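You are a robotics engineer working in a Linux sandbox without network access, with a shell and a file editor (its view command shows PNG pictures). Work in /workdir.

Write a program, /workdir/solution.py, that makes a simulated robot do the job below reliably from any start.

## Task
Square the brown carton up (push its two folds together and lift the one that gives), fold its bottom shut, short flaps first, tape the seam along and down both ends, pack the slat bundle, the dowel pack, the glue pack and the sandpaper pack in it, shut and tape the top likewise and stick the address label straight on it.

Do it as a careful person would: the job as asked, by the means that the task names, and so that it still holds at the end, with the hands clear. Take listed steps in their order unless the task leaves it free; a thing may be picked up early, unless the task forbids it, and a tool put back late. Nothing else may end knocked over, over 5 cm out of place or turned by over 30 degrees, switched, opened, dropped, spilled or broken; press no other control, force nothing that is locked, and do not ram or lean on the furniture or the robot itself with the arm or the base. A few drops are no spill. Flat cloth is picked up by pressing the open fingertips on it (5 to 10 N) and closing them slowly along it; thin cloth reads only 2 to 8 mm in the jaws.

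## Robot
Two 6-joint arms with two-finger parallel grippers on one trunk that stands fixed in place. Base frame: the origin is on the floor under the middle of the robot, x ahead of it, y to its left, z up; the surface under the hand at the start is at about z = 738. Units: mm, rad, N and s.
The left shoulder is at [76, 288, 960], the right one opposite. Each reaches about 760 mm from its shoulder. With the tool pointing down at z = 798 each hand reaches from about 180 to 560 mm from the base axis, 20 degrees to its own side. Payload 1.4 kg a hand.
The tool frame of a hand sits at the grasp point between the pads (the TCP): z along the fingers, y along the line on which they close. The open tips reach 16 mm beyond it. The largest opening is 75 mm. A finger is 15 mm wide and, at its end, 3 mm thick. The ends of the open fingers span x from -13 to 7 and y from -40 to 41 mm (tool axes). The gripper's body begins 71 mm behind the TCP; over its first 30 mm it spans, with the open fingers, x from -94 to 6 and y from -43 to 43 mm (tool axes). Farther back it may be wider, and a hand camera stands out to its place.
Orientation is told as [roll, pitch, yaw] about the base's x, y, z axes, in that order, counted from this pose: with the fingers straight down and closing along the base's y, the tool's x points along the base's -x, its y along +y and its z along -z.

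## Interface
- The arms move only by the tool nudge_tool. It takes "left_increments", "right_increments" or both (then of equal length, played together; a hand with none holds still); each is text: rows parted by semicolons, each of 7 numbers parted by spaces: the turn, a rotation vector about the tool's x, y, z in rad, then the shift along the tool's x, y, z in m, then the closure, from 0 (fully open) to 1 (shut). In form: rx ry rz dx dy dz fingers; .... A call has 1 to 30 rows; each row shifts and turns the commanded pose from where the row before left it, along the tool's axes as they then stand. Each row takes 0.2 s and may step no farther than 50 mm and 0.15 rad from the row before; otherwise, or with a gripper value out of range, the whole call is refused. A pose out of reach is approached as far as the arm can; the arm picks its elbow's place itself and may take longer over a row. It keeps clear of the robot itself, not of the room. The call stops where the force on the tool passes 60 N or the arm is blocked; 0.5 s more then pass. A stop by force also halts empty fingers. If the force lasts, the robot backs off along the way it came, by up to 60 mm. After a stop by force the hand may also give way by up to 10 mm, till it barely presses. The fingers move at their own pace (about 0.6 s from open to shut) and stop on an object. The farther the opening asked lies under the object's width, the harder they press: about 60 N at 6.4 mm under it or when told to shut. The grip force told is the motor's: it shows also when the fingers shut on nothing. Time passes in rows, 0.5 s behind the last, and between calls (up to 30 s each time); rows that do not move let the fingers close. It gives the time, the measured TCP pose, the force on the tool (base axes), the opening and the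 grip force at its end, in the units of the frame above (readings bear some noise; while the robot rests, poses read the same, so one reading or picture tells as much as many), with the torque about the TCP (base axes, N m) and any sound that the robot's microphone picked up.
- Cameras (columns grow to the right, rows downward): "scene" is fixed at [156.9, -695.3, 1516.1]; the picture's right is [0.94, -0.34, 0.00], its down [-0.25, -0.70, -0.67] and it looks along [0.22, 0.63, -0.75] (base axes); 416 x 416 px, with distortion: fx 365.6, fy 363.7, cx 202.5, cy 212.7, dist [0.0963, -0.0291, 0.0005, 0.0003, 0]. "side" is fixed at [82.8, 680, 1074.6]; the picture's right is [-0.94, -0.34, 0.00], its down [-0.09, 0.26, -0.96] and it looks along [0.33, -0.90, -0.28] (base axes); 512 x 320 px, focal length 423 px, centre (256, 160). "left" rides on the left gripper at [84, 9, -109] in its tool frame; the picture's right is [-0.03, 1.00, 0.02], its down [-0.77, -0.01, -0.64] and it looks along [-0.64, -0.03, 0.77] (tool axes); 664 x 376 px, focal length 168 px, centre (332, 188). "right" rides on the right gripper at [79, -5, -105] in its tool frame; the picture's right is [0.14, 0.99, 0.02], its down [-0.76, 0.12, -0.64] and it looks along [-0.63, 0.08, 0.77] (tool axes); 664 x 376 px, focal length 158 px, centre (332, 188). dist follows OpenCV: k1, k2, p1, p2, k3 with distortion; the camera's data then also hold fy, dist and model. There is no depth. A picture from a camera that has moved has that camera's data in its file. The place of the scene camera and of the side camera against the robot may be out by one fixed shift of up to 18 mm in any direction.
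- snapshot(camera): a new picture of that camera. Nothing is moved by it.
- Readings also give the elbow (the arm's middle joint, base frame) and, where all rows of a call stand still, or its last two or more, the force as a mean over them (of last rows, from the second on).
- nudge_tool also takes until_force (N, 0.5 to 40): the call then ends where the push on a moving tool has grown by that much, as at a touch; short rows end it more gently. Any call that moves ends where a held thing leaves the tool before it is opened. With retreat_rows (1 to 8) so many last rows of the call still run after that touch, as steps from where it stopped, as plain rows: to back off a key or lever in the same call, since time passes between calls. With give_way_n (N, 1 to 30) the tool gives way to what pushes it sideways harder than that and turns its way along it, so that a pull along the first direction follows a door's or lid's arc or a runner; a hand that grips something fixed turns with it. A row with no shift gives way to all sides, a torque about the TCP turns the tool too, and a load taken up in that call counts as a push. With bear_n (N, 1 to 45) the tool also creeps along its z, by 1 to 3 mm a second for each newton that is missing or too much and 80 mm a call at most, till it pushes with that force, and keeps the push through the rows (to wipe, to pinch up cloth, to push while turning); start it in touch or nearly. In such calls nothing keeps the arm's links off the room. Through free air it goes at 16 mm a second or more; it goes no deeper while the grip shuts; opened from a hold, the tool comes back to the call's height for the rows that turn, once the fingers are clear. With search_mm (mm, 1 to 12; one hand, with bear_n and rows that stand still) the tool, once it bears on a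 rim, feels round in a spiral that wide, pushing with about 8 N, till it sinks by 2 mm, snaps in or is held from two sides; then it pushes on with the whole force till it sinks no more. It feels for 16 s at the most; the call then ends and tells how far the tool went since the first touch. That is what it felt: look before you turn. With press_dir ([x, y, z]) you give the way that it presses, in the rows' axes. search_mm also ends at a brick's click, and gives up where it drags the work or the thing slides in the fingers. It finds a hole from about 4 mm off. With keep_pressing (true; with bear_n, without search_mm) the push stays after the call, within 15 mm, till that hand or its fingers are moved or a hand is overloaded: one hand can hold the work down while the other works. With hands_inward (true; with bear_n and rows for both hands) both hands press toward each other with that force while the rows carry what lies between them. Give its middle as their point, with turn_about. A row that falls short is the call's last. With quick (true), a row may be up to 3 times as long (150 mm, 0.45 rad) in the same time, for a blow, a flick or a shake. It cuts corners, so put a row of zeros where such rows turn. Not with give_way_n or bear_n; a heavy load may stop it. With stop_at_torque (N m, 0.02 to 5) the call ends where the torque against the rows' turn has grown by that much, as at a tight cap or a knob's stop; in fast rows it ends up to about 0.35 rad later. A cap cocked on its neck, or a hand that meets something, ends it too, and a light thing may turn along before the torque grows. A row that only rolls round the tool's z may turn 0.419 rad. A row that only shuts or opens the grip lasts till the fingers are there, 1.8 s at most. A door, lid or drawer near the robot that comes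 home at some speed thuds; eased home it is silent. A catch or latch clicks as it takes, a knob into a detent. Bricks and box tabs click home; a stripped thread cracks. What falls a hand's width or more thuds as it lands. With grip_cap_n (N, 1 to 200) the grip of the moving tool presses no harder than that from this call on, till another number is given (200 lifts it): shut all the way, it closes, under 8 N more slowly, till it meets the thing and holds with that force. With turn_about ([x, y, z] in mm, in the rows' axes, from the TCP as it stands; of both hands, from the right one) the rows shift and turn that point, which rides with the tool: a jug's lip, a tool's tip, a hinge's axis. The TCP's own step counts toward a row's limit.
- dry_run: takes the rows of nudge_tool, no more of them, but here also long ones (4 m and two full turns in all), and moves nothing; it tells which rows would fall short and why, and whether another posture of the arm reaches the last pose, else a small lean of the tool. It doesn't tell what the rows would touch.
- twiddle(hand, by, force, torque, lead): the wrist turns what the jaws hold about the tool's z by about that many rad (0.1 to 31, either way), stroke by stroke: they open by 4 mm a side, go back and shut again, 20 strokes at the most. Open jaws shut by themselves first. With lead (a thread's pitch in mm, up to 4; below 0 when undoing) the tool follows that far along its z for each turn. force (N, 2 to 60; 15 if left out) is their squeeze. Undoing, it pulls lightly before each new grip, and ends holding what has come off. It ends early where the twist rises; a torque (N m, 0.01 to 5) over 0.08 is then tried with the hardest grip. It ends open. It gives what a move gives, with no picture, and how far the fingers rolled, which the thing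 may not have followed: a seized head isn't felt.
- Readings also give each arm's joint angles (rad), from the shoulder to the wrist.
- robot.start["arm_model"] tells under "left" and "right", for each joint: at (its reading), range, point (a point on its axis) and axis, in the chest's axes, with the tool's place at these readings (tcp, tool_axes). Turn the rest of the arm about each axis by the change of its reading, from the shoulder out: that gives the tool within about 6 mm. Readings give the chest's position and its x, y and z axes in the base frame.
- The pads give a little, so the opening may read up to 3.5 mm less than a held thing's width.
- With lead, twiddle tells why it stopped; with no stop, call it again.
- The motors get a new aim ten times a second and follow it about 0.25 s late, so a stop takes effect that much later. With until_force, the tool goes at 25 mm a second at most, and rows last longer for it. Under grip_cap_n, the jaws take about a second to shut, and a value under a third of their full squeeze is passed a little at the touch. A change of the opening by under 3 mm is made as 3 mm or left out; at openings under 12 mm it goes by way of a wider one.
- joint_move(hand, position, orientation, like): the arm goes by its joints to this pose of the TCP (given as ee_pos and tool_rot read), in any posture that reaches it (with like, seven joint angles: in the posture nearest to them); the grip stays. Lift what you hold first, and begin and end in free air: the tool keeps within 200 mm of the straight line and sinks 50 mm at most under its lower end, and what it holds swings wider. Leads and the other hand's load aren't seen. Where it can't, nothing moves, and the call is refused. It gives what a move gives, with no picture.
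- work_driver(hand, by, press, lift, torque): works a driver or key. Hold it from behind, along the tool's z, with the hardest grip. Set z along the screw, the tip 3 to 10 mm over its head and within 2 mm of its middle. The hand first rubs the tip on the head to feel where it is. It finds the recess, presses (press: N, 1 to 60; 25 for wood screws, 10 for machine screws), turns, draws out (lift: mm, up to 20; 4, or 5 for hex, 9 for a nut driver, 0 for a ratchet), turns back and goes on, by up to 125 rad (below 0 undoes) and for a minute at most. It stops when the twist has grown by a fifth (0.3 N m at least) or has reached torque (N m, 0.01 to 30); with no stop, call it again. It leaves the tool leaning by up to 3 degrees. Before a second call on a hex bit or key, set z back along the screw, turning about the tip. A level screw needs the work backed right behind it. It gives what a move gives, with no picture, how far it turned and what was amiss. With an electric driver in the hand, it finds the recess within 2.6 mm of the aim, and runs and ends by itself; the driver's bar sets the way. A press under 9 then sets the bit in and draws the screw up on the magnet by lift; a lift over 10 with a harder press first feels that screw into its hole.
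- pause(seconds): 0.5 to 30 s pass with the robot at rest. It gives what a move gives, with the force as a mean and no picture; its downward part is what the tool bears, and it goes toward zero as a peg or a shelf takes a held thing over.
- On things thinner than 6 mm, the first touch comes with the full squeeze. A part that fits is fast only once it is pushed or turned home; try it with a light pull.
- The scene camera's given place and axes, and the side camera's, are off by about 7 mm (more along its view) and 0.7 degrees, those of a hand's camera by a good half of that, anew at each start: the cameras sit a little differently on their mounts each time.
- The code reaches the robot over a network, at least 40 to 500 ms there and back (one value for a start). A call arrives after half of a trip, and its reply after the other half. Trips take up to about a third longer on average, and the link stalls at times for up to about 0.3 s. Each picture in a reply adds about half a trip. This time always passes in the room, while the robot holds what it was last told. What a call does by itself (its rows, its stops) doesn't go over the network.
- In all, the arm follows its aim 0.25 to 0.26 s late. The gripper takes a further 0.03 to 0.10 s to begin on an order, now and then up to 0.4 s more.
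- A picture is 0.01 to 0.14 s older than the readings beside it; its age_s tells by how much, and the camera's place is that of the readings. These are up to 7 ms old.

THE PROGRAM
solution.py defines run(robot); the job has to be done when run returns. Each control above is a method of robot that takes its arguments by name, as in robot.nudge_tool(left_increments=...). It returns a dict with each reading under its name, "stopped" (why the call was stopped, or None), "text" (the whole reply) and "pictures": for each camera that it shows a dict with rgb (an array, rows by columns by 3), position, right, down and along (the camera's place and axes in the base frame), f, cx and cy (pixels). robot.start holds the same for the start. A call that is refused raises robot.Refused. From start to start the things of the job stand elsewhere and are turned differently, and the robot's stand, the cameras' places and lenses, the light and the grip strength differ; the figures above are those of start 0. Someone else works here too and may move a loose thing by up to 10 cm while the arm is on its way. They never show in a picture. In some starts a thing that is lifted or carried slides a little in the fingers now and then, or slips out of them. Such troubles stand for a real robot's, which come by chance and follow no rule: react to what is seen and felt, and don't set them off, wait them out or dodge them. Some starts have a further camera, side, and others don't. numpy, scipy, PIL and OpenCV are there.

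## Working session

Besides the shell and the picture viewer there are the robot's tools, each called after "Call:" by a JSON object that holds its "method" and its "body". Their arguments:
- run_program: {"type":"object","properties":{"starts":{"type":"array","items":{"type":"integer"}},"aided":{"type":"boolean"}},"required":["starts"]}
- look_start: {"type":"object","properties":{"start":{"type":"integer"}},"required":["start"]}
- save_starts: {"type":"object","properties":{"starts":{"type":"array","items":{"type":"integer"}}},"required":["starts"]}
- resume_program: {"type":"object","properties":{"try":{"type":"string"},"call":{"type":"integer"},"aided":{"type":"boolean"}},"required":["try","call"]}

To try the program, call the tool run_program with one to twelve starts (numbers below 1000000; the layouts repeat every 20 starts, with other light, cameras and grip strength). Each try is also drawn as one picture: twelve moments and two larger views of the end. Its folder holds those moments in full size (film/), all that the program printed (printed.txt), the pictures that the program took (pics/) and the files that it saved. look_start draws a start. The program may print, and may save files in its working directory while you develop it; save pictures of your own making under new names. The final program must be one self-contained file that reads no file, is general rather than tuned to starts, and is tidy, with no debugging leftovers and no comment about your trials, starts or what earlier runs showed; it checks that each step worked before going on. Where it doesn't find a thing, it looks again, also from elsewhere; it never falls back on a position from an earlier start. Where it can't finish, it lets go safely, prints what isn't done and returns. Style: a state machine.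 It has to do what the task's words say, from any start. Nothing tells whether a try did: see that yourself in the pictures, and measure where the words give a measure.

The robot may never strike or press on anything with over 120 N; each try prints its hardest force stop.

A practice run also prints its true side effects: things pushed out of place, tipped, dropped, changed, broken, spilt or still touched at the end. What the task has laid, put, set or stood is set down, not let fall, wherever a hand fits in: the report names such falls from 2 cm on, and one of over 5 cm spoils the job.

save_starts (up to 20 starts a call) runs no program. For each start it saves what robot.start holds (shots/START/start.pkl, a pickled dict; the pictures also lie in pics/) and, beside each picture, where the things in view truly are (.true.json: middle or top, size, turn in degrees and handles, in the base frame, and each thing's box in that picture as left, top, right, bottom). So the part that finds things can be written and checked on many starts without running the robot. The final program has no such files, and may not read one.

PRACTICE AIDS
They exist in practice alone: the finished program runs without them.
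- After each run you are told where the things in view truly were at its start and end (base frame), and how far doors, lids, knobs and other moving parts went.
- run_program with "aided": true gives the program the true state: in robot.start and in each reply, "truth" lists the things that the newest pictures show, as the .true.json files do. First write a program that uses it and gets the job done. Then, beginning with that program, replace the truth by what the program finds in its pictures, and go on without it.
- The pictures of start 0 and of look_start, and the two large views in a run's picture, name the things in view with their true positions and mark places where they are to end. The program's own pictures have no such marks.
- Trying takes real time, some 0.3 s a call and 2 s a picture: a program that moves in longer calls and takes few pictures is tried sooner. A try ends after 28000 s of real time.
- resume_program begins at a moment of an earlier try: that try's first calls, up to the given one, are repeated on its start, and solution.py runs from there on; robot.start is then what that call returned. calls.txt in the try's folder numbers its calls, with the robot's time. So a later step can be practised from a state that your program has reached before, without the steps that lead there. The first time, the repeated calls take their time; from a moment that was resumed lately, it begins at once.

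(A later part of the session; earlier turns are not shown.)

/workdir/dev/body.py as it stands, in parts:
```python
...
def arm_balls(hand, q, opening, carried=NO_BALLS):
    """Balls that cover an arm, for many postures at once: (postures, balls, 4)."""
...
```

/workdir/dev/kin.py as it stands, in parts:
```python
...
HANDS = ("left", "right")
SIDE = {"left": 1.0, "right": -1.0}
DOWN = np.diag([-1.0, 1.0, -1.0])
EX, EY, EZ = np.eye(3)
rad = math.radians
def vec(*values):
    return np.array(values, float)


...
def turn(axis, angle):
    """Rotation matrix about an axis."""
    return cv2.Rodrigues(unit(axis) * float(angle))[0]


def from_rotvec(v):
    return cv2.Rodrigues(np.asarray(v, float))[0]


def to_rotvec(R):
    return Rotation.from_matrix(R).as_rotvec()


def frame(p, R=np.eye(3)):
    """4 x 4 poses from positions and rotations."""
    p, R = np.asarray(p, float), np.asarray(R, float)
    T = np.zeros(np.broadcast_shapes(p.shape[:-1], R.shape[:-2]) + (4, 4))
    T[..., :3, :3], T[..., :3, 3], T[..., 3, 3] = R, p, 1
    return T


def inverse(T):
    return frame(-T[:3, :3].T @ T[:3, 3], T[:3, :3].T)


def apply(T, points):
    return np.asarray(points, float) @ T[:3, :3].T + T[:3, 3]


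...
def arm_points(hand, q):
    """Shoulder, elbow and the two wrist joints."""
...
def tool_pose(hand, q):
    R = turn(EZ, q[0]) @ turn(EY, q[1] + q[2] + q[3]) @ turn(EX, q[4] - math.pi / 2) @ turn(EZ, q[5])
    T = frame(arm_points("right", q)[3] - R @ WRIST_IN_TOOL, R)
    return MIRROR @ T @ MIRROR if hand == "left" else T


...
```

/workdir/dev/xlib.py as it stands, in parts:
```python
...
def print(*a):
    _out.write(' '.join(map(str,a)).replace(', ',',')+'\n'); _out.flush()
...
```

View /workdir/pics/z.png

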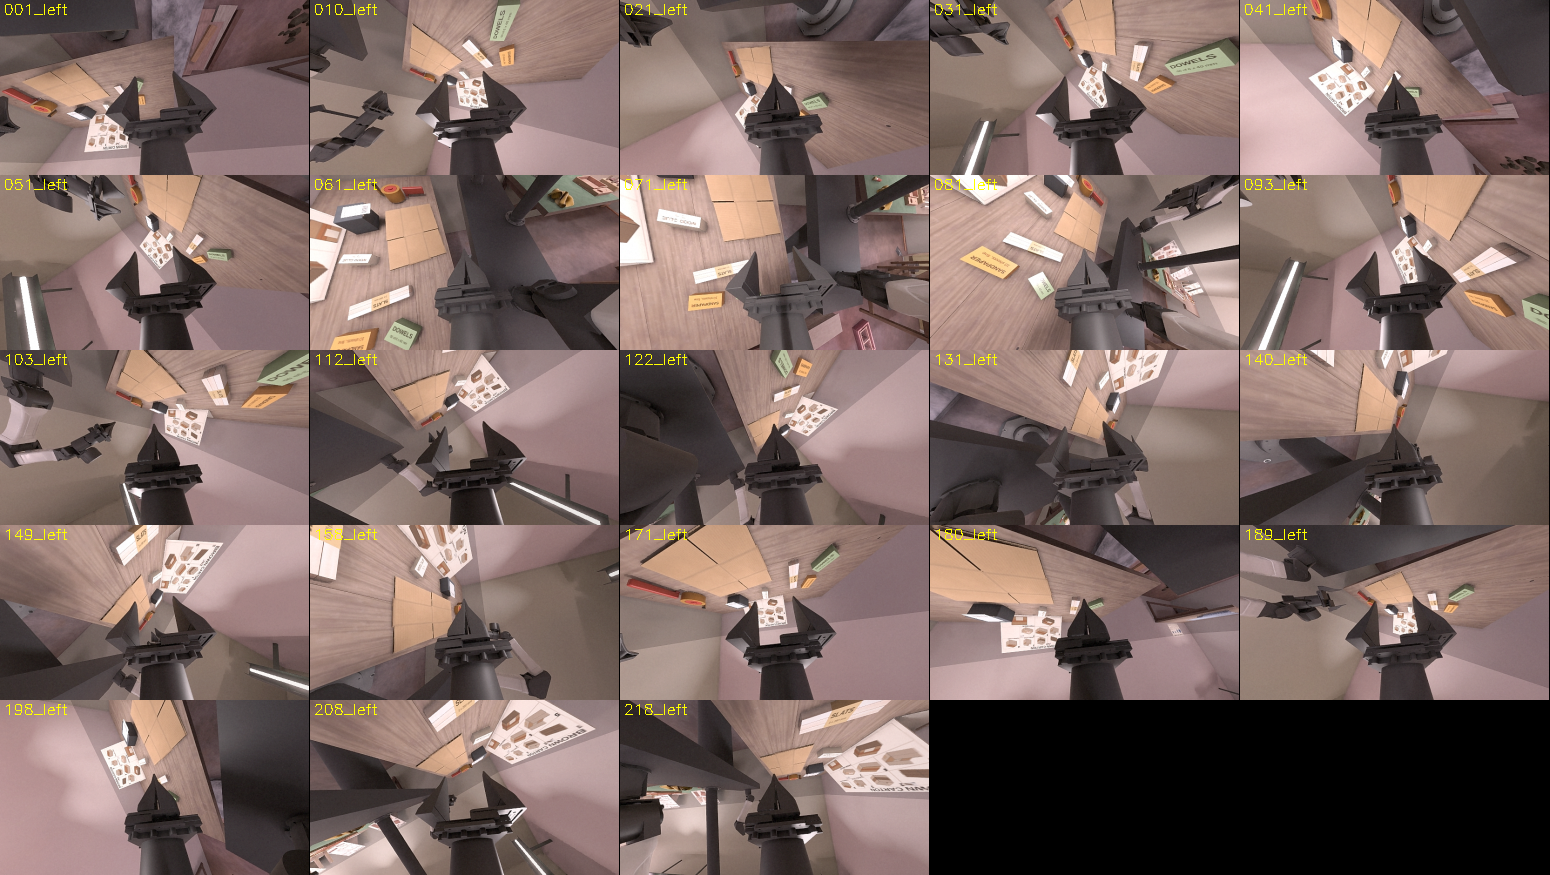

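```bash
cd /workdir/dev; cat fit0.py | head -40; python3 - <<'E'
import pickle
L=pickle.load(open('/workdir/runs/047_start12/log.pkl','rb'))
l=L[14]; print({k:v for k,v in l['pic'].items() if k!='rgb'})
for t in l['truth'][:20]:
    if 'flap' not in t['name'] or 'front top' in t['name']: print(t)
E
```

```text
import pickle,numpy as np
from scipy.optimize import least_squares
from scipy.spatial.transform import Rotation as Ro
R0=np.diag([-1.,1,-1])
D=[]
for i in range(20):
    s=pickle.load(open(f'/workdir/shots/{i}/start.pkl','rb'))
    for h in('left','right'):
        m=s['arm_model'][h]; P=np.array(m['point']); A=np.array(m['axis']); q=m['at']
        def d(a,b,ax): v=b-a; return np.linalg.norm(v-ax*(v@ax))
        T=np.array(m['tool_axes']); t=np.array(m['tcp'])
        if i<6: print(i,h,s['chest position'],np.round(P[0],1),np.round([d(P[0],P[1],A[0]),d(P[1],P[3],A[1]),d(P[3],P[4],A[1]),P[4][2]-P[5][2],P[5][2]-t[2],d(P[6],t,A[6])],1),np.round(q,3),s[h+'_ee_pos'],s[h+'_tool_rot'])
{'position': array([ 210.2,  244.6, 1064.1]), 'right': array([-0.9818,  0.182 , -0.0532]), 'down': array([ 0.1895,  0.9307, -0.3129]), 'along': array([-0.0074, -0.3173, -0.9483]), 'f': 142.9, 'cx': 332.0, 'cy': 188.0, 'age_s': 0.015}
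{'name': 'brown carton', 'centre': [439.0, -19.0, 733.0], 'size': [240.0, 101.0, 4.0], 'yaw': -77.0, 'tilt': 0, 'foot_top_z': [731.0, 734.0]}
{'name': 'slat bundle', 'centre': [536.0, 250.0, 743.0], 'size': [200.0, 45.0, 23.0], 'yaw': 13.0, 'tilt': 0, 'foot_top_z': [731.0, 754.0]}
{'name': 'brown carton inside', 'top': [395.0, -29.0, 819.0], 'size': [228.0, 158.0], 'yaw': -77.0}
{'name': 'dowel pack', 'centre': [442.0, 365.0, 747.0], 'size': [88.0, 49.0, 33.0], 'yaw': 151.0, 'tilt': 0, 'foot_top_z': [731.0, 764.0]}
{'name': 'glue pack', 'centre': [664.0, 61.0, 748.0], 'size': [113.0, 41.0, 35.0], 'yaw': -7.0, 'tilt': 0, 'foot_top_z': [731.0, 766.0]}
{'name': 'sandpaper pack', 'centre': [597.0, 364.0, 743.0], 'size': [103.0, 54.0, 25.0], 'yaw': -3.0, 'tilt': 0, 'foot_top_z': [731.0, 756.0]}
{'name': 'address label', 'centre': [686.0, -184.0, 806.0], 'size': [76.0, 114.0, 0.0], 'yaw': -77.0, 'tilt': 0, 'foot_top_z': [805.0, 807.0]}
{'name': 'brown carton back wall', 'centre': [477.0, -185.0, 742.0], 'moves': 'turns', 'axis': [-0.97, -0.22, 0.0], 'pivot': [504.0, -302.0, 741.0], 'now': 178.0, 'shut_open': [90.0, 0.0]}
{'name': 'brown carton right wall', 'centre': [485.0, -220.0, 736.0], 'moves': 'turns', 'axis': [-0.97, -0.22, 0.0], 'pivot': [466.0, -136.0, 734.0], 'now': 2.0, 'shut_open': [90.0, 0.0]}
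{'name': 'brown carton left wall', 'centre': [431.0, 15.0, 740.0], 'moves': 'turns', 'axis': [-0.97, -0.22, 0.0], 'pivot': [450.0, -68.0, 741.0], 'now': 2.0, 'shut_open': [90.0, 0.0]}
{'name': 'brown carton front top flap', 'centre': [530.0, 2.0, 733.0], 'handles': [[564.0, 9.0, 733.0]], 'moves': 'turns', 'axis': [0.22, -0.97, 0.0], 'pivot': [488.0, -8.0, 733.0], 'now': 0.0, 'shut_open': [90.0, 0.0]}
```

```bash
cd /workdir/dev; ls ../runs/047_start12/pics | head -5; cat > cal0.py <<'E'
import pickle,sys,time,itertools
exec(open('/workdir/dev/kin.py').read()+open('/workdir/dev/body.py').read())
np.set_printoptions(precision=2,suppress=True,linewidth=200)
def load(run):
    L=pickle.load(open('/workdir/runs/%s/log.pkl'%run,'rb')); V=[]; tr={}
    for l in L:
        for t in l['truth'] or []: tr[t['name']]=t
        if l['cam'] not in HANDS: continue
        p=l['pic']; r=l['read']; h=l['cam']
        C=frame(p['position'],Rotation.from_matrix(np.column_stack([p['right'],p['down'],p['along']])).as_matrix())
        T=frame(r[h+'_ee_pos'],Rotation.from_euler('xyz',r[h+'_tool_rot']).as_matrix()@DOWN)
        q={k:np.delete(r[k+'_joint angles'],2) for k in HANDS}
        V.append(dict(h=h,C=C,T=T,q=q[h],f=p['f'],rgb=p['rgb'],balls=np.vstack([arm_balls(k,q[k],r[k+'_gripper_width'])[0] for k in HANDS])))
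    return V,tr
def proj(C,f,P):
    p=(P-C[:3,3])@C[:3,:3]; return p[...,:2]/np.maximum(p[...,2:],1e-3)*f+(331.5,187.5),p[...,2]
def free_mask(v):
    m=np.ones((376,664),np.uint8); y,x=np.mgrid[0:376:4,0:664:4]; d=np.stack([(x-330)/v['f'],(y-186)/v['f'],np.ones(x.shape)],-1); d/=np.linalg.norm(d,axis=-1,keepdims=True)
    b=apply(inverse(v['C']),v['balls'][:,:3]); n=np.linalg.norm(b,axis=1); r=v['balls'][:,3]+3+.03*n; k=n>r+25
    hit=((d@b[k].T)>np.sqrt(n[k]**2-r[k]**2)).any(-1)
    return cv2.resize((~hit).astype(np.uint8),(664,376),interpolation=cv2.INTER_NEAREST)
def feats(v,z,px=1.5):
    X,Y=np.meshgrid(np.arange(100,900,px),np.arange(-700,700,px),indexing='ij'); P=np.stack([X,Y,np.full(X.shape,z)],-1)
    uv,d=proj(v['C'],v['f'],P); uv=uv.astype(np.float32)
    g=np.log(cv2.cvtColor(v['rgb'],cv2.COLOR_RGB2GRAY).astype(np.float32)+8)
    o=cv2.remap(g,uv,None,cv2.INTER_CUBIC,borderMode=cv2.BORDER_REPLICATE); m=cv2.remap(free_mask(v),uv,None,cv2.INTER_NEAREST)
    m&=np.linalg.norm(P-v['C'][:3,3],axis=-1)<3*(v['C'][2,3]-z)
    o=np.clip(128+110*(o-cv2.blur(o,(61,61))),0,255).astype(np.uint8); m=cv2.erode(m,np.ones((9,9),np.uint8))
    S=cv2.SIFT_create(1500,contrastThreshold=0.008,edgeThreshold=15); k=S.detect(o,m)
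    k=list({(round(a.pt[0],1),round(a.pt[1],1)):a for a in k}.values())
    for a in k: a.angle=0
    k,de=S.compute(o,k); 
    if not k: v['xy']=np.zeros((0,2)); return o*m
    pt=np.array([a.pt for a in k])-.25; v['xy']=np.c_[100+pt[:,1]*px,-700+pt[:,0]*px]; de=np.sqrt(de/de.sum(1,keepdims=True)); v['de']=de; v['size']=np.array([a.size for a in k])
    v['uv']=proj(v['C'],v['f'],np.c_[v['xy'],np.full(len(k),z)])[0]; return o*m
def match(a,b,R=110):
    if min(len(a['xy']),len(b['xy']))<5: return np.zeros((0,2),int)
    D=np.sqrt(np.maximum(2-2*a['de']@b['de'].T,0)); D[np.linalg.norm(a['xy'][:,None]-b['xy'][None],axis=-1)>R]=2
    j=D.argmin(1); s=np.partition(D,1,axis=1); ok=(s[:,0]<.78*s[:,1])&(s[:,0]<.5)&(D.argmin(0)[j]==np.arange(len(j)))
    return np.c_[np.flatnonzero(ok),j[ok]]
if __name__=='__main__':
    V,tr=load(sys.argv[1]); t=time.time(); O=[feats(v,745) for v in V]; print(time.time()-t,[len(v['xy']) for v in V])
    M={(i,j):match(V[i],V[j]) for i,j in itertools.combinations(range(len(V)),2)}; print(time.time()-t,[sum(len(m) for k,m in M.items() if i in k) for i in range(len(V))])
    pickle.dump((V,M,tr),open('/tmp/%s.pkl'%sys.argv[1],'wb'))
    cv2.imwrite('/workdir/pics/z.png',cv2.resize(np.vstack([np.hstack([O[i][::-1,::-1] for i in r]) for r in((8,12),(14,13))]),None,fx=.75,fy=.75,interpolation=cv2.INTER_AREA))
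E
python3 cal0.py 047_start12
```

```text
000_left.json
000_left.png
000_right.json
000_right.png
000_scene.json
8.818400382995605 [810, 931, 1045, 1148, 469, 1192, 1065, 930, 688, 896, 1081, 1118, 894, 762, 718, 724, 855, 1099, 719, 950, 535, 889, 687, 877, 1064, 1006, 894, 966, 946, 1036, 705, 540, 768, 970, 1082, 853, 867, 1153, 1170, 740, 663, 1070, 834, 742, 876, 895]
33.36146116256714 [825, 2377, 2306, 3940, 967, 3798, 2688, 3071, 1162, 3164, 2790, 3589, 1619, 2406, 1296, 1517, 1353, 3159, 1816, 2384, 1084, 2173, 1195, 1839, 2014, 2324, 1953, 2303, 1566, 2639, 1737, 1266, 1845, 3252, 3243, 2616, 1923, 1927, 1961, 3000, 1433, 2940, 1243, 2620, 1354, 2189]
```

View /workdir/pics/z.png

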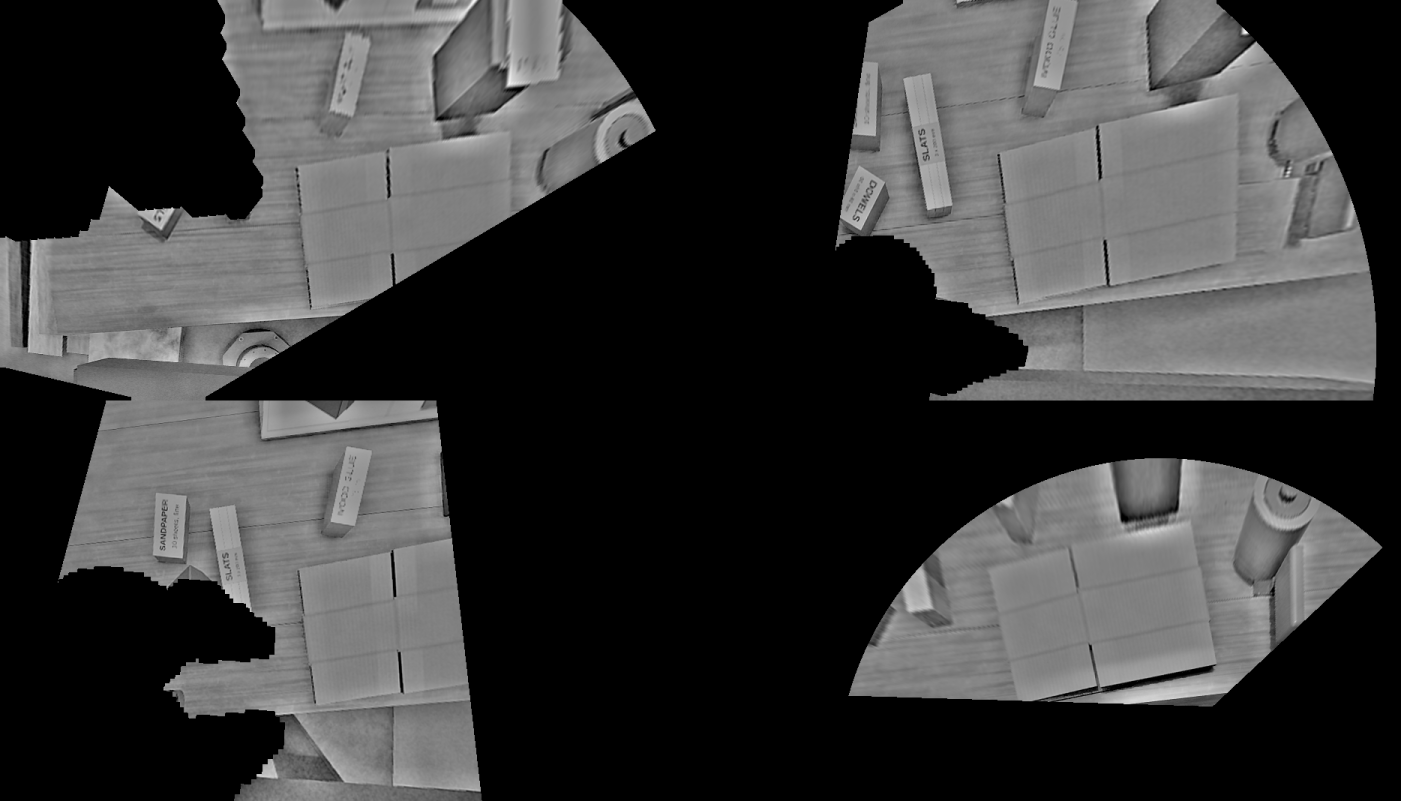

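```bash
cd /workdir/dev; (python3 cal0.py 047_start5 >/dev/null & python3 cal0.py 047_start6 > /dev/null; wait); cat > cal1.py <<'E'
from cal0 import *
import scipy.sparse as sp
def rays(V,M):
    I=[];A=[];B=[];W=[]
    for (i,j),m in M.items():
        if len(m)<15: continue
        a,b=V[i]['xy'][m[:,0]],V[j]['xy'][m[:,1]]
        H,ok=cv2.findHomography(a,b,cv2.RANSAC,6.0)
        if H is None or ok.sum()<12: continue
        ok=np.linalg.norm(cv2.perspectiveTransform(a[None],H)[0]-b,axis=1)<25; m=m[ok]
        for k,o,c in((i,A,0),(j,B,1)):
            d=np.c_[(V[k]['uv'][m[:,c]]-(331.5,187.5))/V[k]['f'],np.ones(len(m))]; o.append(d/np.linalg.norm(d,axis=1,keepdims=True))
        I+=[(i,j)]*len(m); W.append(1/np.maximum(1,V[i]['size'][m[:,0]]/5))
    return np.array(I),np.vstack(A),np.vstack(B),np.concatenate(W)
def normal(C,I,A,B,W,s,zt=None):
    d1=np.einsum('nij,nj->ni',C[I[:,0],:3,:3],A); d2=np.einsum('nij,nj->ni',C[I[:,1],:3,:3],B); c1=C[I[:,0],:3,3]; c2=C[I[:,1],:3,3]; b=c2-c1
    u,v=np.cross(b,d1),np.cross(d2,b); n=np.sqrt((u*u+v*v).sum(1))[:,None]; w=np.cross(d1,d2); e=(b*w).sum(1)[:,None]/n
    jb=w/n-e*(np.cross(d1,u)+np.cross(v,d2))/n**2
    J=np.c_[-jb,np.cross(d1,v)/n,jb,np.cross(d2,u)/n]; e=e[:,0]
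    t=(np.cross(b,d2)*w).sum(1)/(w*w).sum(1); P=c1+t[:,None]*d1
    Js,es,ws=[J],[e],[W/(1+(e*W/s)**2)]
    if zt is not None:
        t1=(zt-c1[:,2:])/d1[:,2:]; t2=(zt-c2[:,2:])/d2[:,2:]; r=(c2+t2*d2)-(c1+t1*d1); a=d2/d2[:,2:]-d1/d1[:,2:]; a/=np.linalg.norm(a,axis=1,keepdims=True)
        g1=a-EZ*(a*d1).sum(1,keepdims=True)/d1[:,2:]; g2=a-EZ*(a*d2).sum(1,keepdims=True)/d2[:,2:]
        J2=np.c_[-g1,-np.cross(t1*d1,g1),g2,np.cross(t2*d2,g2)]; n2=np.linalg.norm(J2[:,[3,4,5,9,10,11]],axis=1); e2=(r*a).sum(1)/n2
        Js.append(J2/n2[:,None]); es.append(e2); ws.append(W/(1+((e2**2+e**2)*W*W/s**2)))
    H=0;g=0
    for J,ee,w in zip(Js,es,ws):
        cols=np.c_[I[:,:1]*6+np.arange(6),I[:,1:]*6+np.arange(6)]; S=sp.csr_matrix(((J*w[:,None]).ravel(),cols.ravel(),np.arange(len(e)+1)*12),shape=(len(e),6*len(C)))/(3*s)
        H=H+(S.T@S).toarray(); g=g+S.T@(ee*w/(3*s))
    return H,g,e,P
def moved(C,x): return np.array([frame(c[:3,3]+k[:3],from_rotvec(k[3:])@c[:3,:3]) for c,k in zip(C,x.reshape(-1,6))])
if __name__=='__main__':
  for run in sys.argv[1:]:
    V,M,tr=pickle.load(open('/tmp/%s.pkl'%run,'rb')); R=rays(V,M); C0=np.array([v['C'] for v in V]); x=np.zeros(6*len(V)); pr=np.tile([1/10**2]*3+[1/.06**2]*3,len(V)); zt=tr['slat bundle']['foot_top_z'][0]
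    for s in [.05]*3+[.02]*3+[.008]*4+[.004]*6+[.002]*10:
        H,g,e,P=normal(moved(C0,x),*R,s,zt); x-=np.linalg.solve(H+np.diag(pr),g+pr*x)
    print(run,len(e),'med',np.median(abs(e))*160,'z',np.histogram(P[abs(e)<.003,2]-zt,np.arange(-6,17,1.5))[0]); C=moved(C0,x); pickle.dump(C,open('/tmp/%s_C.pkl'%run,'wb'))
    for h in HANDS:
        E=np.array([np.r_[(c@inverse(v['C'])@v['T'])[:3,3]-v['T'][:3,3],np.degrees(k[3:]),np.degrees(v['T'][:3,:3].T@k[3:])] for v,c,k in zip(V,C,x.reshape(-1,6)) if v['h']==h])
        print(h,'mean',E.mean(0),'\n   sd',E.std(0))
E
python3 cal1.py 047_start12 047_start5 047_start6
```

```text
047_start12 35619 med 0.1909780139456263 z [1174 1345 1661 2153 1818 1322 1101 1051 1105 1218 1000  728  637  536  520]
left mean [ 0.89  3.48 -8.23 -1.48  5.81  2.83  0.47  1.28 -6.1 ] 
   sd [4.66 6.5  5.89 1.28 1.56 0.89 2.35 1.28 1.61]
right mean [-4.8  -1.49 -3.89 -0.62  1.7   0.02 -0.54  1.16  0.12] 
   sd [1.9  2.9  3.43 0.96 0.91 0.55 1.59 0.9  0.6 ]
047_start5 55972 med 0.18394582392661696 z [1078 1873 2895 4371 3159 1617 1105  892  775  734  860 1284 1480 1123 1083]
left mean [-0.46 -2.22  1.85 -0.86 -1.68  0.09 -0.21 -0.58  0.21] 
   sd [2.79 2.36 4.39 1.01 0.47 0.41 1.71 0.79 0.99]
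right mean [-0.26 -0.15 -6.04 -0.3   2.72 -0.84 -0.4   1.16  1.62] 
   sd [5.57 5.2  7.82 1.81 0.78 0.81 2.39 1.23 1.19]
047_start6 47023 med 0.19628409178140477 z [1193 1556 2001 2848 3438 2167 1594 1376 1302  885  467  311  269  248  227]
left mean [  0.56   2.88 -21.07  -2.21   3.05   1.5    0.46   0.62  -3.62] 
   sd [3.9  3.38 3.47 0.82 0.65 0.37 1.22 1.24 0.96]
right mean [-1.06 -5.62  2.8  -2.71  0.45 -0.31  1.04  0.76 -0.77] 
   sd [3.56 3.77 3.62 0.49 0.52 0.5  1.24 2.12 0.38]
```

```bash
cd /workdir/dev; cat > cal2.py <<'E'
from cal1 import *
def grav(q):
    def U(q):
        P=arm_points('right',q); T=tool_pose('right',q)
        return 9.81e-3*(1.2*(P[0,2]+P[1,2])/2+.9*(P[1,2]+P[2,2])/2+.45*(P[2,2]+P[3,2])/2+.36*P[3,2]+.75*apply(T,[-35,0,-110])[2])
    return np.array([(U(q+1e-4*e)-U(q))/1e-4 for e in np.eye(6)])
def twist(A,B): return np.r_[B[:3,3]-A[:3,3],to_rotvec(B[:3,:3]@A[:3,:3].T)]
def design(v,terms):
    h,q=v['h'],v['q']; m=inverse(v['T'])@v['C']; C=tool_pose(h,q)@m; J=np.array([twist(C,tool_pose(h,q+1e-5*e)@m)/1e-5 for e in np.eye(6)]).T; g=grav(q); R=C[:3,:3]; Z=np.zeros((3,3))
    sk=lambda p:np.cross(np.eye(3),p)
    D=dict(off=J,mount=np.block([[R,Z],[Z,R]]),grav=(J*g)[:,1:5],back=(J*np.tanh(g/.03))[:,1:],gain=J*(q-[0,0,2,0,1.57,0]),base=np.block([[np.eye(3),-sk(C[:3,3]-[60,300*SIDE[h],960])],[Z,np.eye(3)]]),
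      sin=np.c_[J*np.sin(q),J*np.cos(q)],sin2=np.c_[J*np.sin(2*q),J*np.cos(2*q)],dirn=J*v['dir'])
    return np.hstack([D[t] for t in terms])
if __name__=='__main__':
  for run in sys.argv[1:]:
    V,M,tr=pickle.load(open('/tmp/%s.pkl'%run,'rb')); C=pickle.load(open('/tmp/%s_C.pkl'%run,'rb'))
    for i,v in enumerate(V): v['dir']=np.sign(v['q']-V[i-2]['q'])
    for h in HANDS:
        I=[i for i,v in enumerate(V) if v['h']==h][1:]; y=np.concatenate([twist(V[i]['C'],C[i]) for i in I]); w=np.tile([1,1,1,300,300,300],len(I)); o=''
        for terms in (['off'],['off','base','mount'],['off','base','mount','grav'],['off','base','mount','grav','back'],['off','base','mount','grav','gain'],['off','base','mount','grav','dirn'],['off','base','mount','grav','sin']):
            A=np.vstack([design(V[i],terms) for i in I]); x=np.linalg.lstsq(A*w[:,None],y*w,rcond=1e-6)[0]; r=(y-A@x).reshape(-1,6)
            o+=' %s %.1f/%.2f'%(terms[-1],np.sqrt((r[:,:3]**2).mean()),np.degrees(np.sqrt((r[:,3:]**2).mean())))
        print(run,h,o)
E
python3 cal2.py 047_start12 047_start5 047_start6
```

```text
047_start12 left  off 5.5/0.48 mount 1.4/0.34 grav 1.4/0.28 back 1.3/0.26 gain 1.3/0.24 dirn 1.4/0.23 sin 1.2/0.22
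047_start12 right  off 2.4/0.50 mount 1.1/0.19 grav 1.1/0.16 back 1.1/0.15 gain 1.1/0.14 dirn 1.1/0.14 sin 1.1/0.13
047_start5 left  off 2.4/0.33 mount 1.1/0.23 grav 1.0/0.16 back 0.9/0.14 gain 0.8/0.14 dirn 0.9/0.14 sin 0.7/0.12
047_start5 right  off 4.5/0.64 mount 0.9/0.17 grav 0.8/0.15 back 0.9/0.13 gain 0.8/0.14 dirn 0.8/0.14 sin 0.8/0.11
047_start6 left  off 5.7/0.67 mount 1.7/0.22 grav 1.6/0.16 back 1.6/0.14 gain 1.1/0.18 dirn 1.4/0.15 sin 1.0/0.14
047_start6 right  off 4.7/0.77 mount 1.1/0.19 grav 0.9/0.17 back 0.9/0.15 gain 0.9/0.15 dirn 0.9/0.16 sin 0.8/0.13
```

```bash
cd /workdir/dev; cat > cal3.py <<'E'
from cal2 import *
def model(v,p):
    h=v['h']; q=v['q']+p[:6]+p[18:24]*v['g']+p[24:30]*np.tanh(v['g']/.03)+p[30:36]*v['dir']; o=vec(60,300*SIDE[h],960)
    return frame(o+p[6:9],from_rotvec(p[9:12]))@frame(-o)@tool_pose(h,q)@v['m']@frame(p[12:15],from_rotvec(p[15:18]))
def fit(V,R,sig,zt,p=None,sched=[.05]*2+[.02]*2+[.008]*3+[.004]*4+[.002]*8):
    n=len(sig); p=np.zeros((2,n)) if p is None else p.copy(); pr=1/np.tile(sig,2)**2
    for s in sched:
        C=np.array([model(v,p[HANDS.index(v['h'])]) for v in V]); D=np.zeros((6*len(V),2*n))
        for i,v in enumerate(V):
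            k=HANDS.index(v['h'])
            if 'D' not in v or s>.01: v['D']=np.array([twist(C[i],model(v,p[k]+1e-5*e))/1e-5 for e in np.eye(n)]).T
            D[6*i:6*i+6,k*n:k*n+n]=v['D']
        H,g,e,P=normal(C,*R,s,zt); p-=np.linalg.solve(D.T@H@D+np.diag(pr),D.T@g+pr*p.ravel()).reshape(2,n)
    return p,C,e,P
def prep(V):
    for i,v in enumerate(V): v['dir']=np.sign(v['q']-V[i-2]['q'])*(i>1); v['g']=grav(v['q']); v['m']=inverse(tool_pose(v['h'],v['q']))@v['C']
SIG=np.r_[[.05]*6,[10]*3,[.03]*3,[4]*3,[.01]*3,0.0001,.005,.005,.02,.02,.02,[.005]*6,[.005]*6]
if __name__=='__main__':
  run=sys.argv[1]; V,M,tr=pickle.load(open('/tmp/%s.pkl'%run,'rb')); prep(V); zt=tr['slat bundle']['foot_top_z'][0]
  p,C,e,P=fit(V,rays(V,M),SIG,zt)
  for v,c in zip(V,C): v['C0']=v['C']; v['C']=c; feats(v,zt)
  M={(i,j):match(V[i],V[j],30) for i,j in itertools.combinations(range(len(V)),2)}; R=rays(V,M)
  p,C,e,P=fit(V,R,SIG,zt,p,[.004]*3+[.002]*8+[.001]*5); pickle.dump((V,M,tr,p,C),open('/tmp/%s_2.pkl'%run,'wb'))
  print(run,len(e),'med %.3f'%(np.median(abs(e))*160),'z',np.histogram(P[abs(e)<.003,2]-zt,np.arange(-6,17,1.5))[0])
  for k in p: print(' off',np.degrees(k[:6]),'base',k[6:9],np.degrees(k[9:12]),'mount',k[12:15],np.degrees(k[15:18]),'\n    grav',np.degrees(k[19:24]),'back',np.degrees(k[25:30]),'dir',np.degrees(k[30:]))
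E
export OMP_NUM_THREADS=1; python3 cal3.py 047_start12 > /tmp/a & python3 cal3.py 047_start5; wait; cat /tmp/a; python3 cal3.py 047_start6
```

```text
047_start5 65669 med 0.251 z [1667 2001 2000 1837 1897 1705 1401 1158 1120 1051 1218 1267 1463 1144  916]
 off [ 0.35  0.11 -0.13 -2.48 -0.45  1.14] base [-9.77  2.42  0.8 ] [-1.83  1.5  -0.1 ] mount [ 0.74 -1.46 -1.52] [0.19 0.17 0.21] 
    grav [-0.05 -0.01 -0.32 -0.89 -2.03] back [-0.26  0.   -0.1  -0.04  0.01] dir [-0.12 -0.   -0.01 -0.05 -0.01  0.02]
 off [-0.63  0.46  0.13  2.82 -1.83  0.72] base [ 9.77 -2.42 15.89] [-2.22  1.27 -0.24] mount [ 4.52  1.08 -3.19] [-0.74  0.31 -0.07] 
    grav [-0.05 -0.07 -0.15 -0.69 -0.96] back [-0.18 -0.   -0.12 -0.1   0.03] dir [-0.11 -0.02 -0.01 -0.03  0.   -0.02]
047_start12 53696 med 0.232 z [1362 1573 1514 1543 1692 1672 1785 1436 1420 1294 1290 1063  966  827  760]
 off [-0.11 -0.65  1.09  2.39  0.69  4.47] base [3.77 0.74 8.86] [-1.24  2.77  0.03] mount [0.65 0.48 5.75] [-0.08  0.01 -0.3 ] 
    grav [-0.05 -0.06 -0.27 -0.9  -0.93] back [-0.32 -0.01 -0.16 -0.05 -0.03] dir [-0.15 -0.04 -0.04 -0.03 -0.03 -0.04]
 off [-0.22 -0.18 -0.13  2.08 -1.46 -1.17] base [-3.77 -0.74 17.38] [-1.05  3.11 -0.09] mount [0.37 2.2  0.68] [0.06 0.27 0.19] 
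    grav [-0.04  0.05 -0.37 -0.98 -0.7 ] back [-0.21  0.   -0.06 -0.09 -0.01] dir [-0.14 -0.03 -0.01 -0.02 -0.02 -0.03]
047_start6 59620 med 0.251 z [1562 1870 2255 3042 3108 2486 2042 1740 1425  873  678  473  437  405  348]
 off [-0.24  0.01 -0.08  1.86  0.21  1.23] base [  3.39  -0.88 -26.14] [-2.89 -0.11  0.1 ] mount [ 1.17 -3.91  8.17] [ 0.05  0.11 -0.01] 
    grav [-0.05 -0.03 -0.4  -0.79 -1.24] back [-0.31  0.   -0.07 -0.1  -0.05] dir [-0.14 -0.01 -0.01 -0.02 -0.01  0.02]
 off [ 0.31 -0.41 -0.3  -0.28  1.    0.78] base [-3.39  0.88  6.7 ] [-2.93  0.48  0.12] mount [0.91 3.35 6.39] [0.36 0.31 0.16] 
    grav [-0.05 -0.04 -0.33 -0.62 -0.43] back [-0.29  0.   -0.04 -0.1  -0.04] dir [-0.11 -0.01 -0.02 -0.02 -0.01 -0.03]
```

```bash
cd /workdir/dev; cat > t8.py <<'E'
from cal3 import *
ims=[]
for run in ('047_start5','047_start12','047_start6'):
    V,M,tr,p,C=pickle.load(open('/tmp/%s_2.pkl'%run,'rb')); zt=tr['slat bundle']['foot_top_z'][0]; R=rays(V,M); H,g,e,P=normal(C,*R,.001)
    b=np.linalg.norm(C[R[0][:,0],:3,3]-C[R[0][:,1],:3,3],axis=1); ok=(abs(e)<.002)&(b>150); im=np.zeros((420,700,3),np.uint8); cm=cv2.applyColorMap(np.arange(256,dtype=np.uint8),cv2.COLORMAP_TURBO)[:,0]
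    for x,y,z in P[ok]:
        if abs(x)<2000 and abs(y)<2000: cv2.circle(im,(int(350-y/2),int(450-x/2)),1,cm[int(np.clip(128+(z-zt)*8,0,255))].tolist(),-1)
    for n,t in tr.items():
        if 'size' in t and 'centre' in t:
            c=apply(frame(t['centre'],turn(EZ,rad(t['yaw']))),np.array([[1,1,0],[1,-1,0],[-1,-1,0],[-1,1,0]])*t['size']/2); cv2.polylines(im,[np.int32(np.c_[350-c[:,1]/2,450-c[:,0]/2])],True,(255,255,255))
    ims.append(im)
cv2.imwrite('/workdir/pics/z.png',np.vstack([np.hstack(ims[:2]),np.hstack([ims[2],0*ims[2]])]))
E
python3 t8.py
```

```text
(no output)
```

View /workdir/pics/z.png

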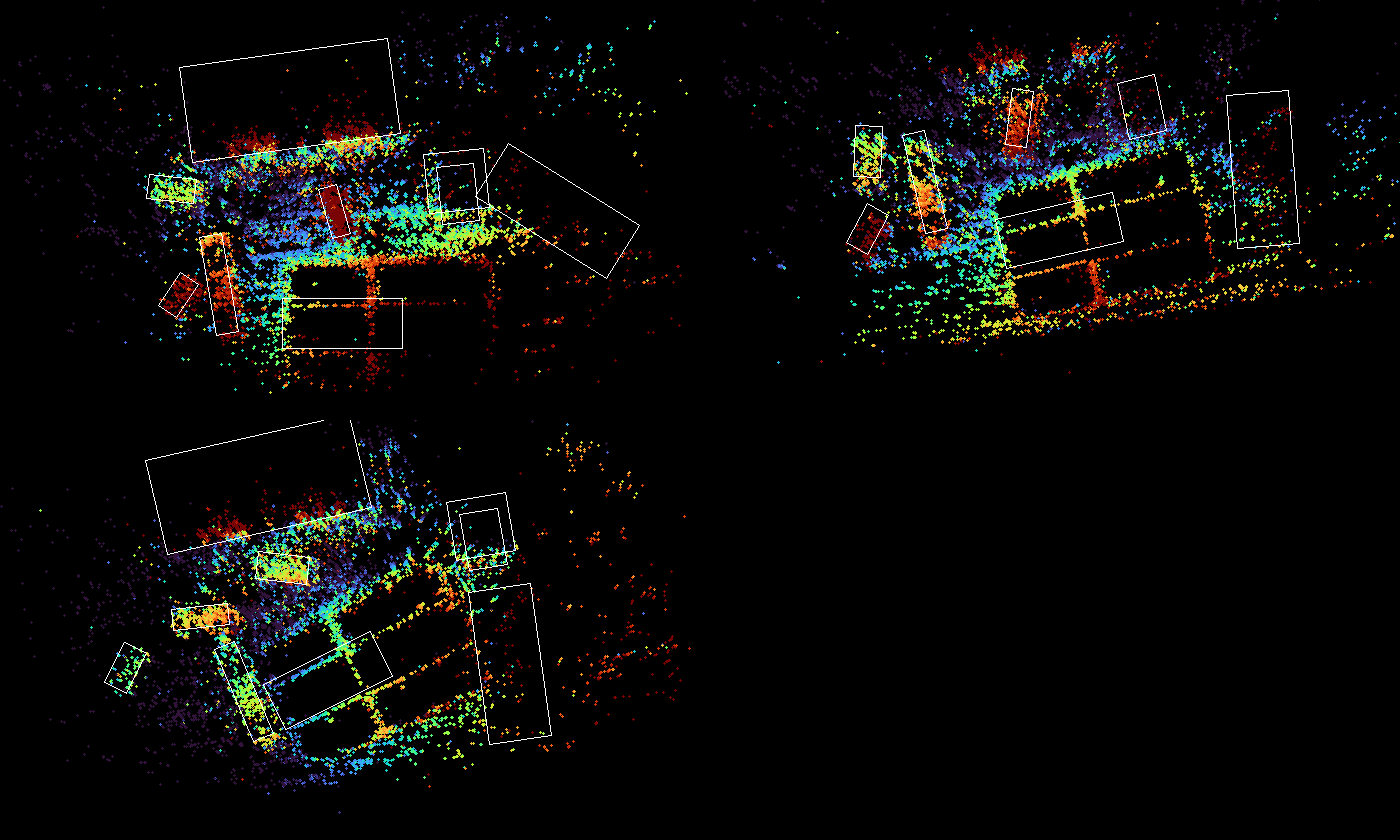

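```bash
cd /workdir/dev; cat > cal4.py <<'E'
from cal3 import *
def score(P,e,C,R,tr):
    b=np.linalg.norm(C[R[0][:,0],:3,3]-C[R[0][:,1],:3,3],axis=1); P=P[(abs(e)<.002)&(b>150)]; o=[]; free=np.ones(len(P),bool); zt=tr['slat bundle']['foot_top_z'][0]
    for n,t in tr.items():
        if 'size' in t and 'centre' in t:
            l=apply(inverse(frame(t['centre'],turn(EZ,rad(t['yaw'])))),P); s=np.array(t['size'])/2
            if n=='brown carton': l[:,0]-=85; s=vec(205,136,6)
            free&=(abs(l[:,:2])>s[:2]+20).any(1)
            if 'pack' in n or 'slat' in n: o.append(np.median(l[(abs(l[:,:2])<s[:2]-10).all(1),2])-s[2])
    Q=P[free&(abs(P[:,2]-zt)<15)&(P[:,0]>200)]-(400,0,zt); f=least_squares(lambda a:Q[:,2]-a[0]-Q[:,:2]@a[1:]/300,[0,0,0],loss='cauchy',f_scale=1.5).x
    return 'tops %s table %s'%(np.array(o),f)
if __name__=='__main__':
 for run in ('047_start5','047_start12','047_start6'):
  V,M,tr,p,C=pickle.load(open('/tmp/%s_2.pkl'%run,'rb')); R=[r[::2] for r in rays(V,M)]; S=SIG.copy(); S[6:9]=1; S[9:12]=.002
  p,C,e,P=fit(V,R,S,None,None,[.05]*2+[.02]*2+[.008]*2+[.004]*3+[.002]*6)
  print(run,'med %.3f'%(np.median(abs(e))*160),score(P,e,C,R,tr)); pickle.dump(p,open('/workdir/dev/p_%s.pkl'%run,'wb'))
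  for k in p: print(' off',np.degrees(k[:6]),'base',k[6:9],np.degrees(k[9:12]),'mount',k[12:15],np.degrees(k[15:18]),'\n    grav',np.degrees(k[19:24]),'back',np.degrees(k[25:30]),'dir',np.degrees(k[30:]))
E
python3 cal4.py
```

```text
047_start5 med 0.250 tops [-1.69 -1.39 -7.1  -5.65] table [-5.   -5.27  0.72]
 off [ 2.23 -0.19 -0.04 -2.37 -0.45  1.05] base [-0.06  1.29  1.05] [ 0.09  0.   -0.  ] mount [ 0.56 -0.71 -1.18] [0.22 0.24 0.14] 
    grav [-0.08 -0.02 -0.33 -0.99 -1.03] back [-0.26  0.   -0.09 -0.04 -0.06] dir [-0.12 -0.   -0.01 -0.05 -0.01  0.02]
 off [-2.72  0.41  0.29  2.79 -1.84  0.64] base [ 0.06 -1.29 -1.05] [-0.24 -0.01 -0.  ] mount [ 4.7   1.19 -2.88] [-0.74  0.27 -0.05] 
    grav [-0.05 -0.06 -0.19 -0.87 -0.4 ] back [-0.18 -0.   -0.11 -0.1  -0.01] dir [-0.11 -0.03 -0.02 -0.03  0.   -0.02]
047_start12 med 0.230 tops [-2.11 -0.18 -3.64 -1.97] table [-0.42 -1.96  0.98]
 off [-0.96 -0.76  1.09  2.48  0.68  4.48] base [0.03 0.17 0.91] [-0.09 -0.12  0.  ] mount [0.7  0.45 5.53] [-0.11  0.   -0.29] 
    grav [-0.04 -0.06 -0.23 -0.82 -0.52] back [-0.32 -0.01 -0.16 -0.04 -0.05] dir [-0.15 -0.04 -0.04 -0.03 -0.02 -0.05]
 off [ 0.43 -0.13 -0.03  1.96 -1.46 -1.15] base [-0.03 -0.17 -0.91] [-0.03  0.12  0.  ] mount [0.39 2.03 0.69] [0.06 0.29 0.16] 
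    grav [-0.03  0.05 -0.37 -1.06 -0.27] back [-0.21  0.   -0.05 -0.09 -0.03] dir [-0.14 -0.04 -0.01 -0.02 -0.03 -0.04]
047_start6 med 0.252 tops [-2.09 -2.62 -4.26 -5.54] table [-1.69 -2.46 -0.2 ]
 off [-1.01  0.01 -0.09  1.8   0.21  1.21] base [ 0.02 -0.08 -0.07] [-0.01 -0.11  0.  ] mount [ 0.95 -4.16  7.93] [ 0.02  0.14 -0.  ] 
    grav [-0.04 -0.03 -0.34 -0.61 -0.61] back [-0.3   0.   -0.09 -0.09 -0.08] dir [-0.14 -0.01 -0.   -0.03 -0.    0.01]
 off [ 1.11 -0.36 -0.21 -0.34  0.98  0.77] base [-0.02  0.08  0.07] [0.03 0.1  0.  ] mount [1.11 3.18 6.22] [0.35 0.28 0.16] 
    grav [-0.05 -0.03 -0.36 -0.7  -0.32] back [-0.29  0.   -0.04 -0.09 -0.06] dir [-0.1  -0.01 -0.02 -0.02 -0.01 -0.03]
```

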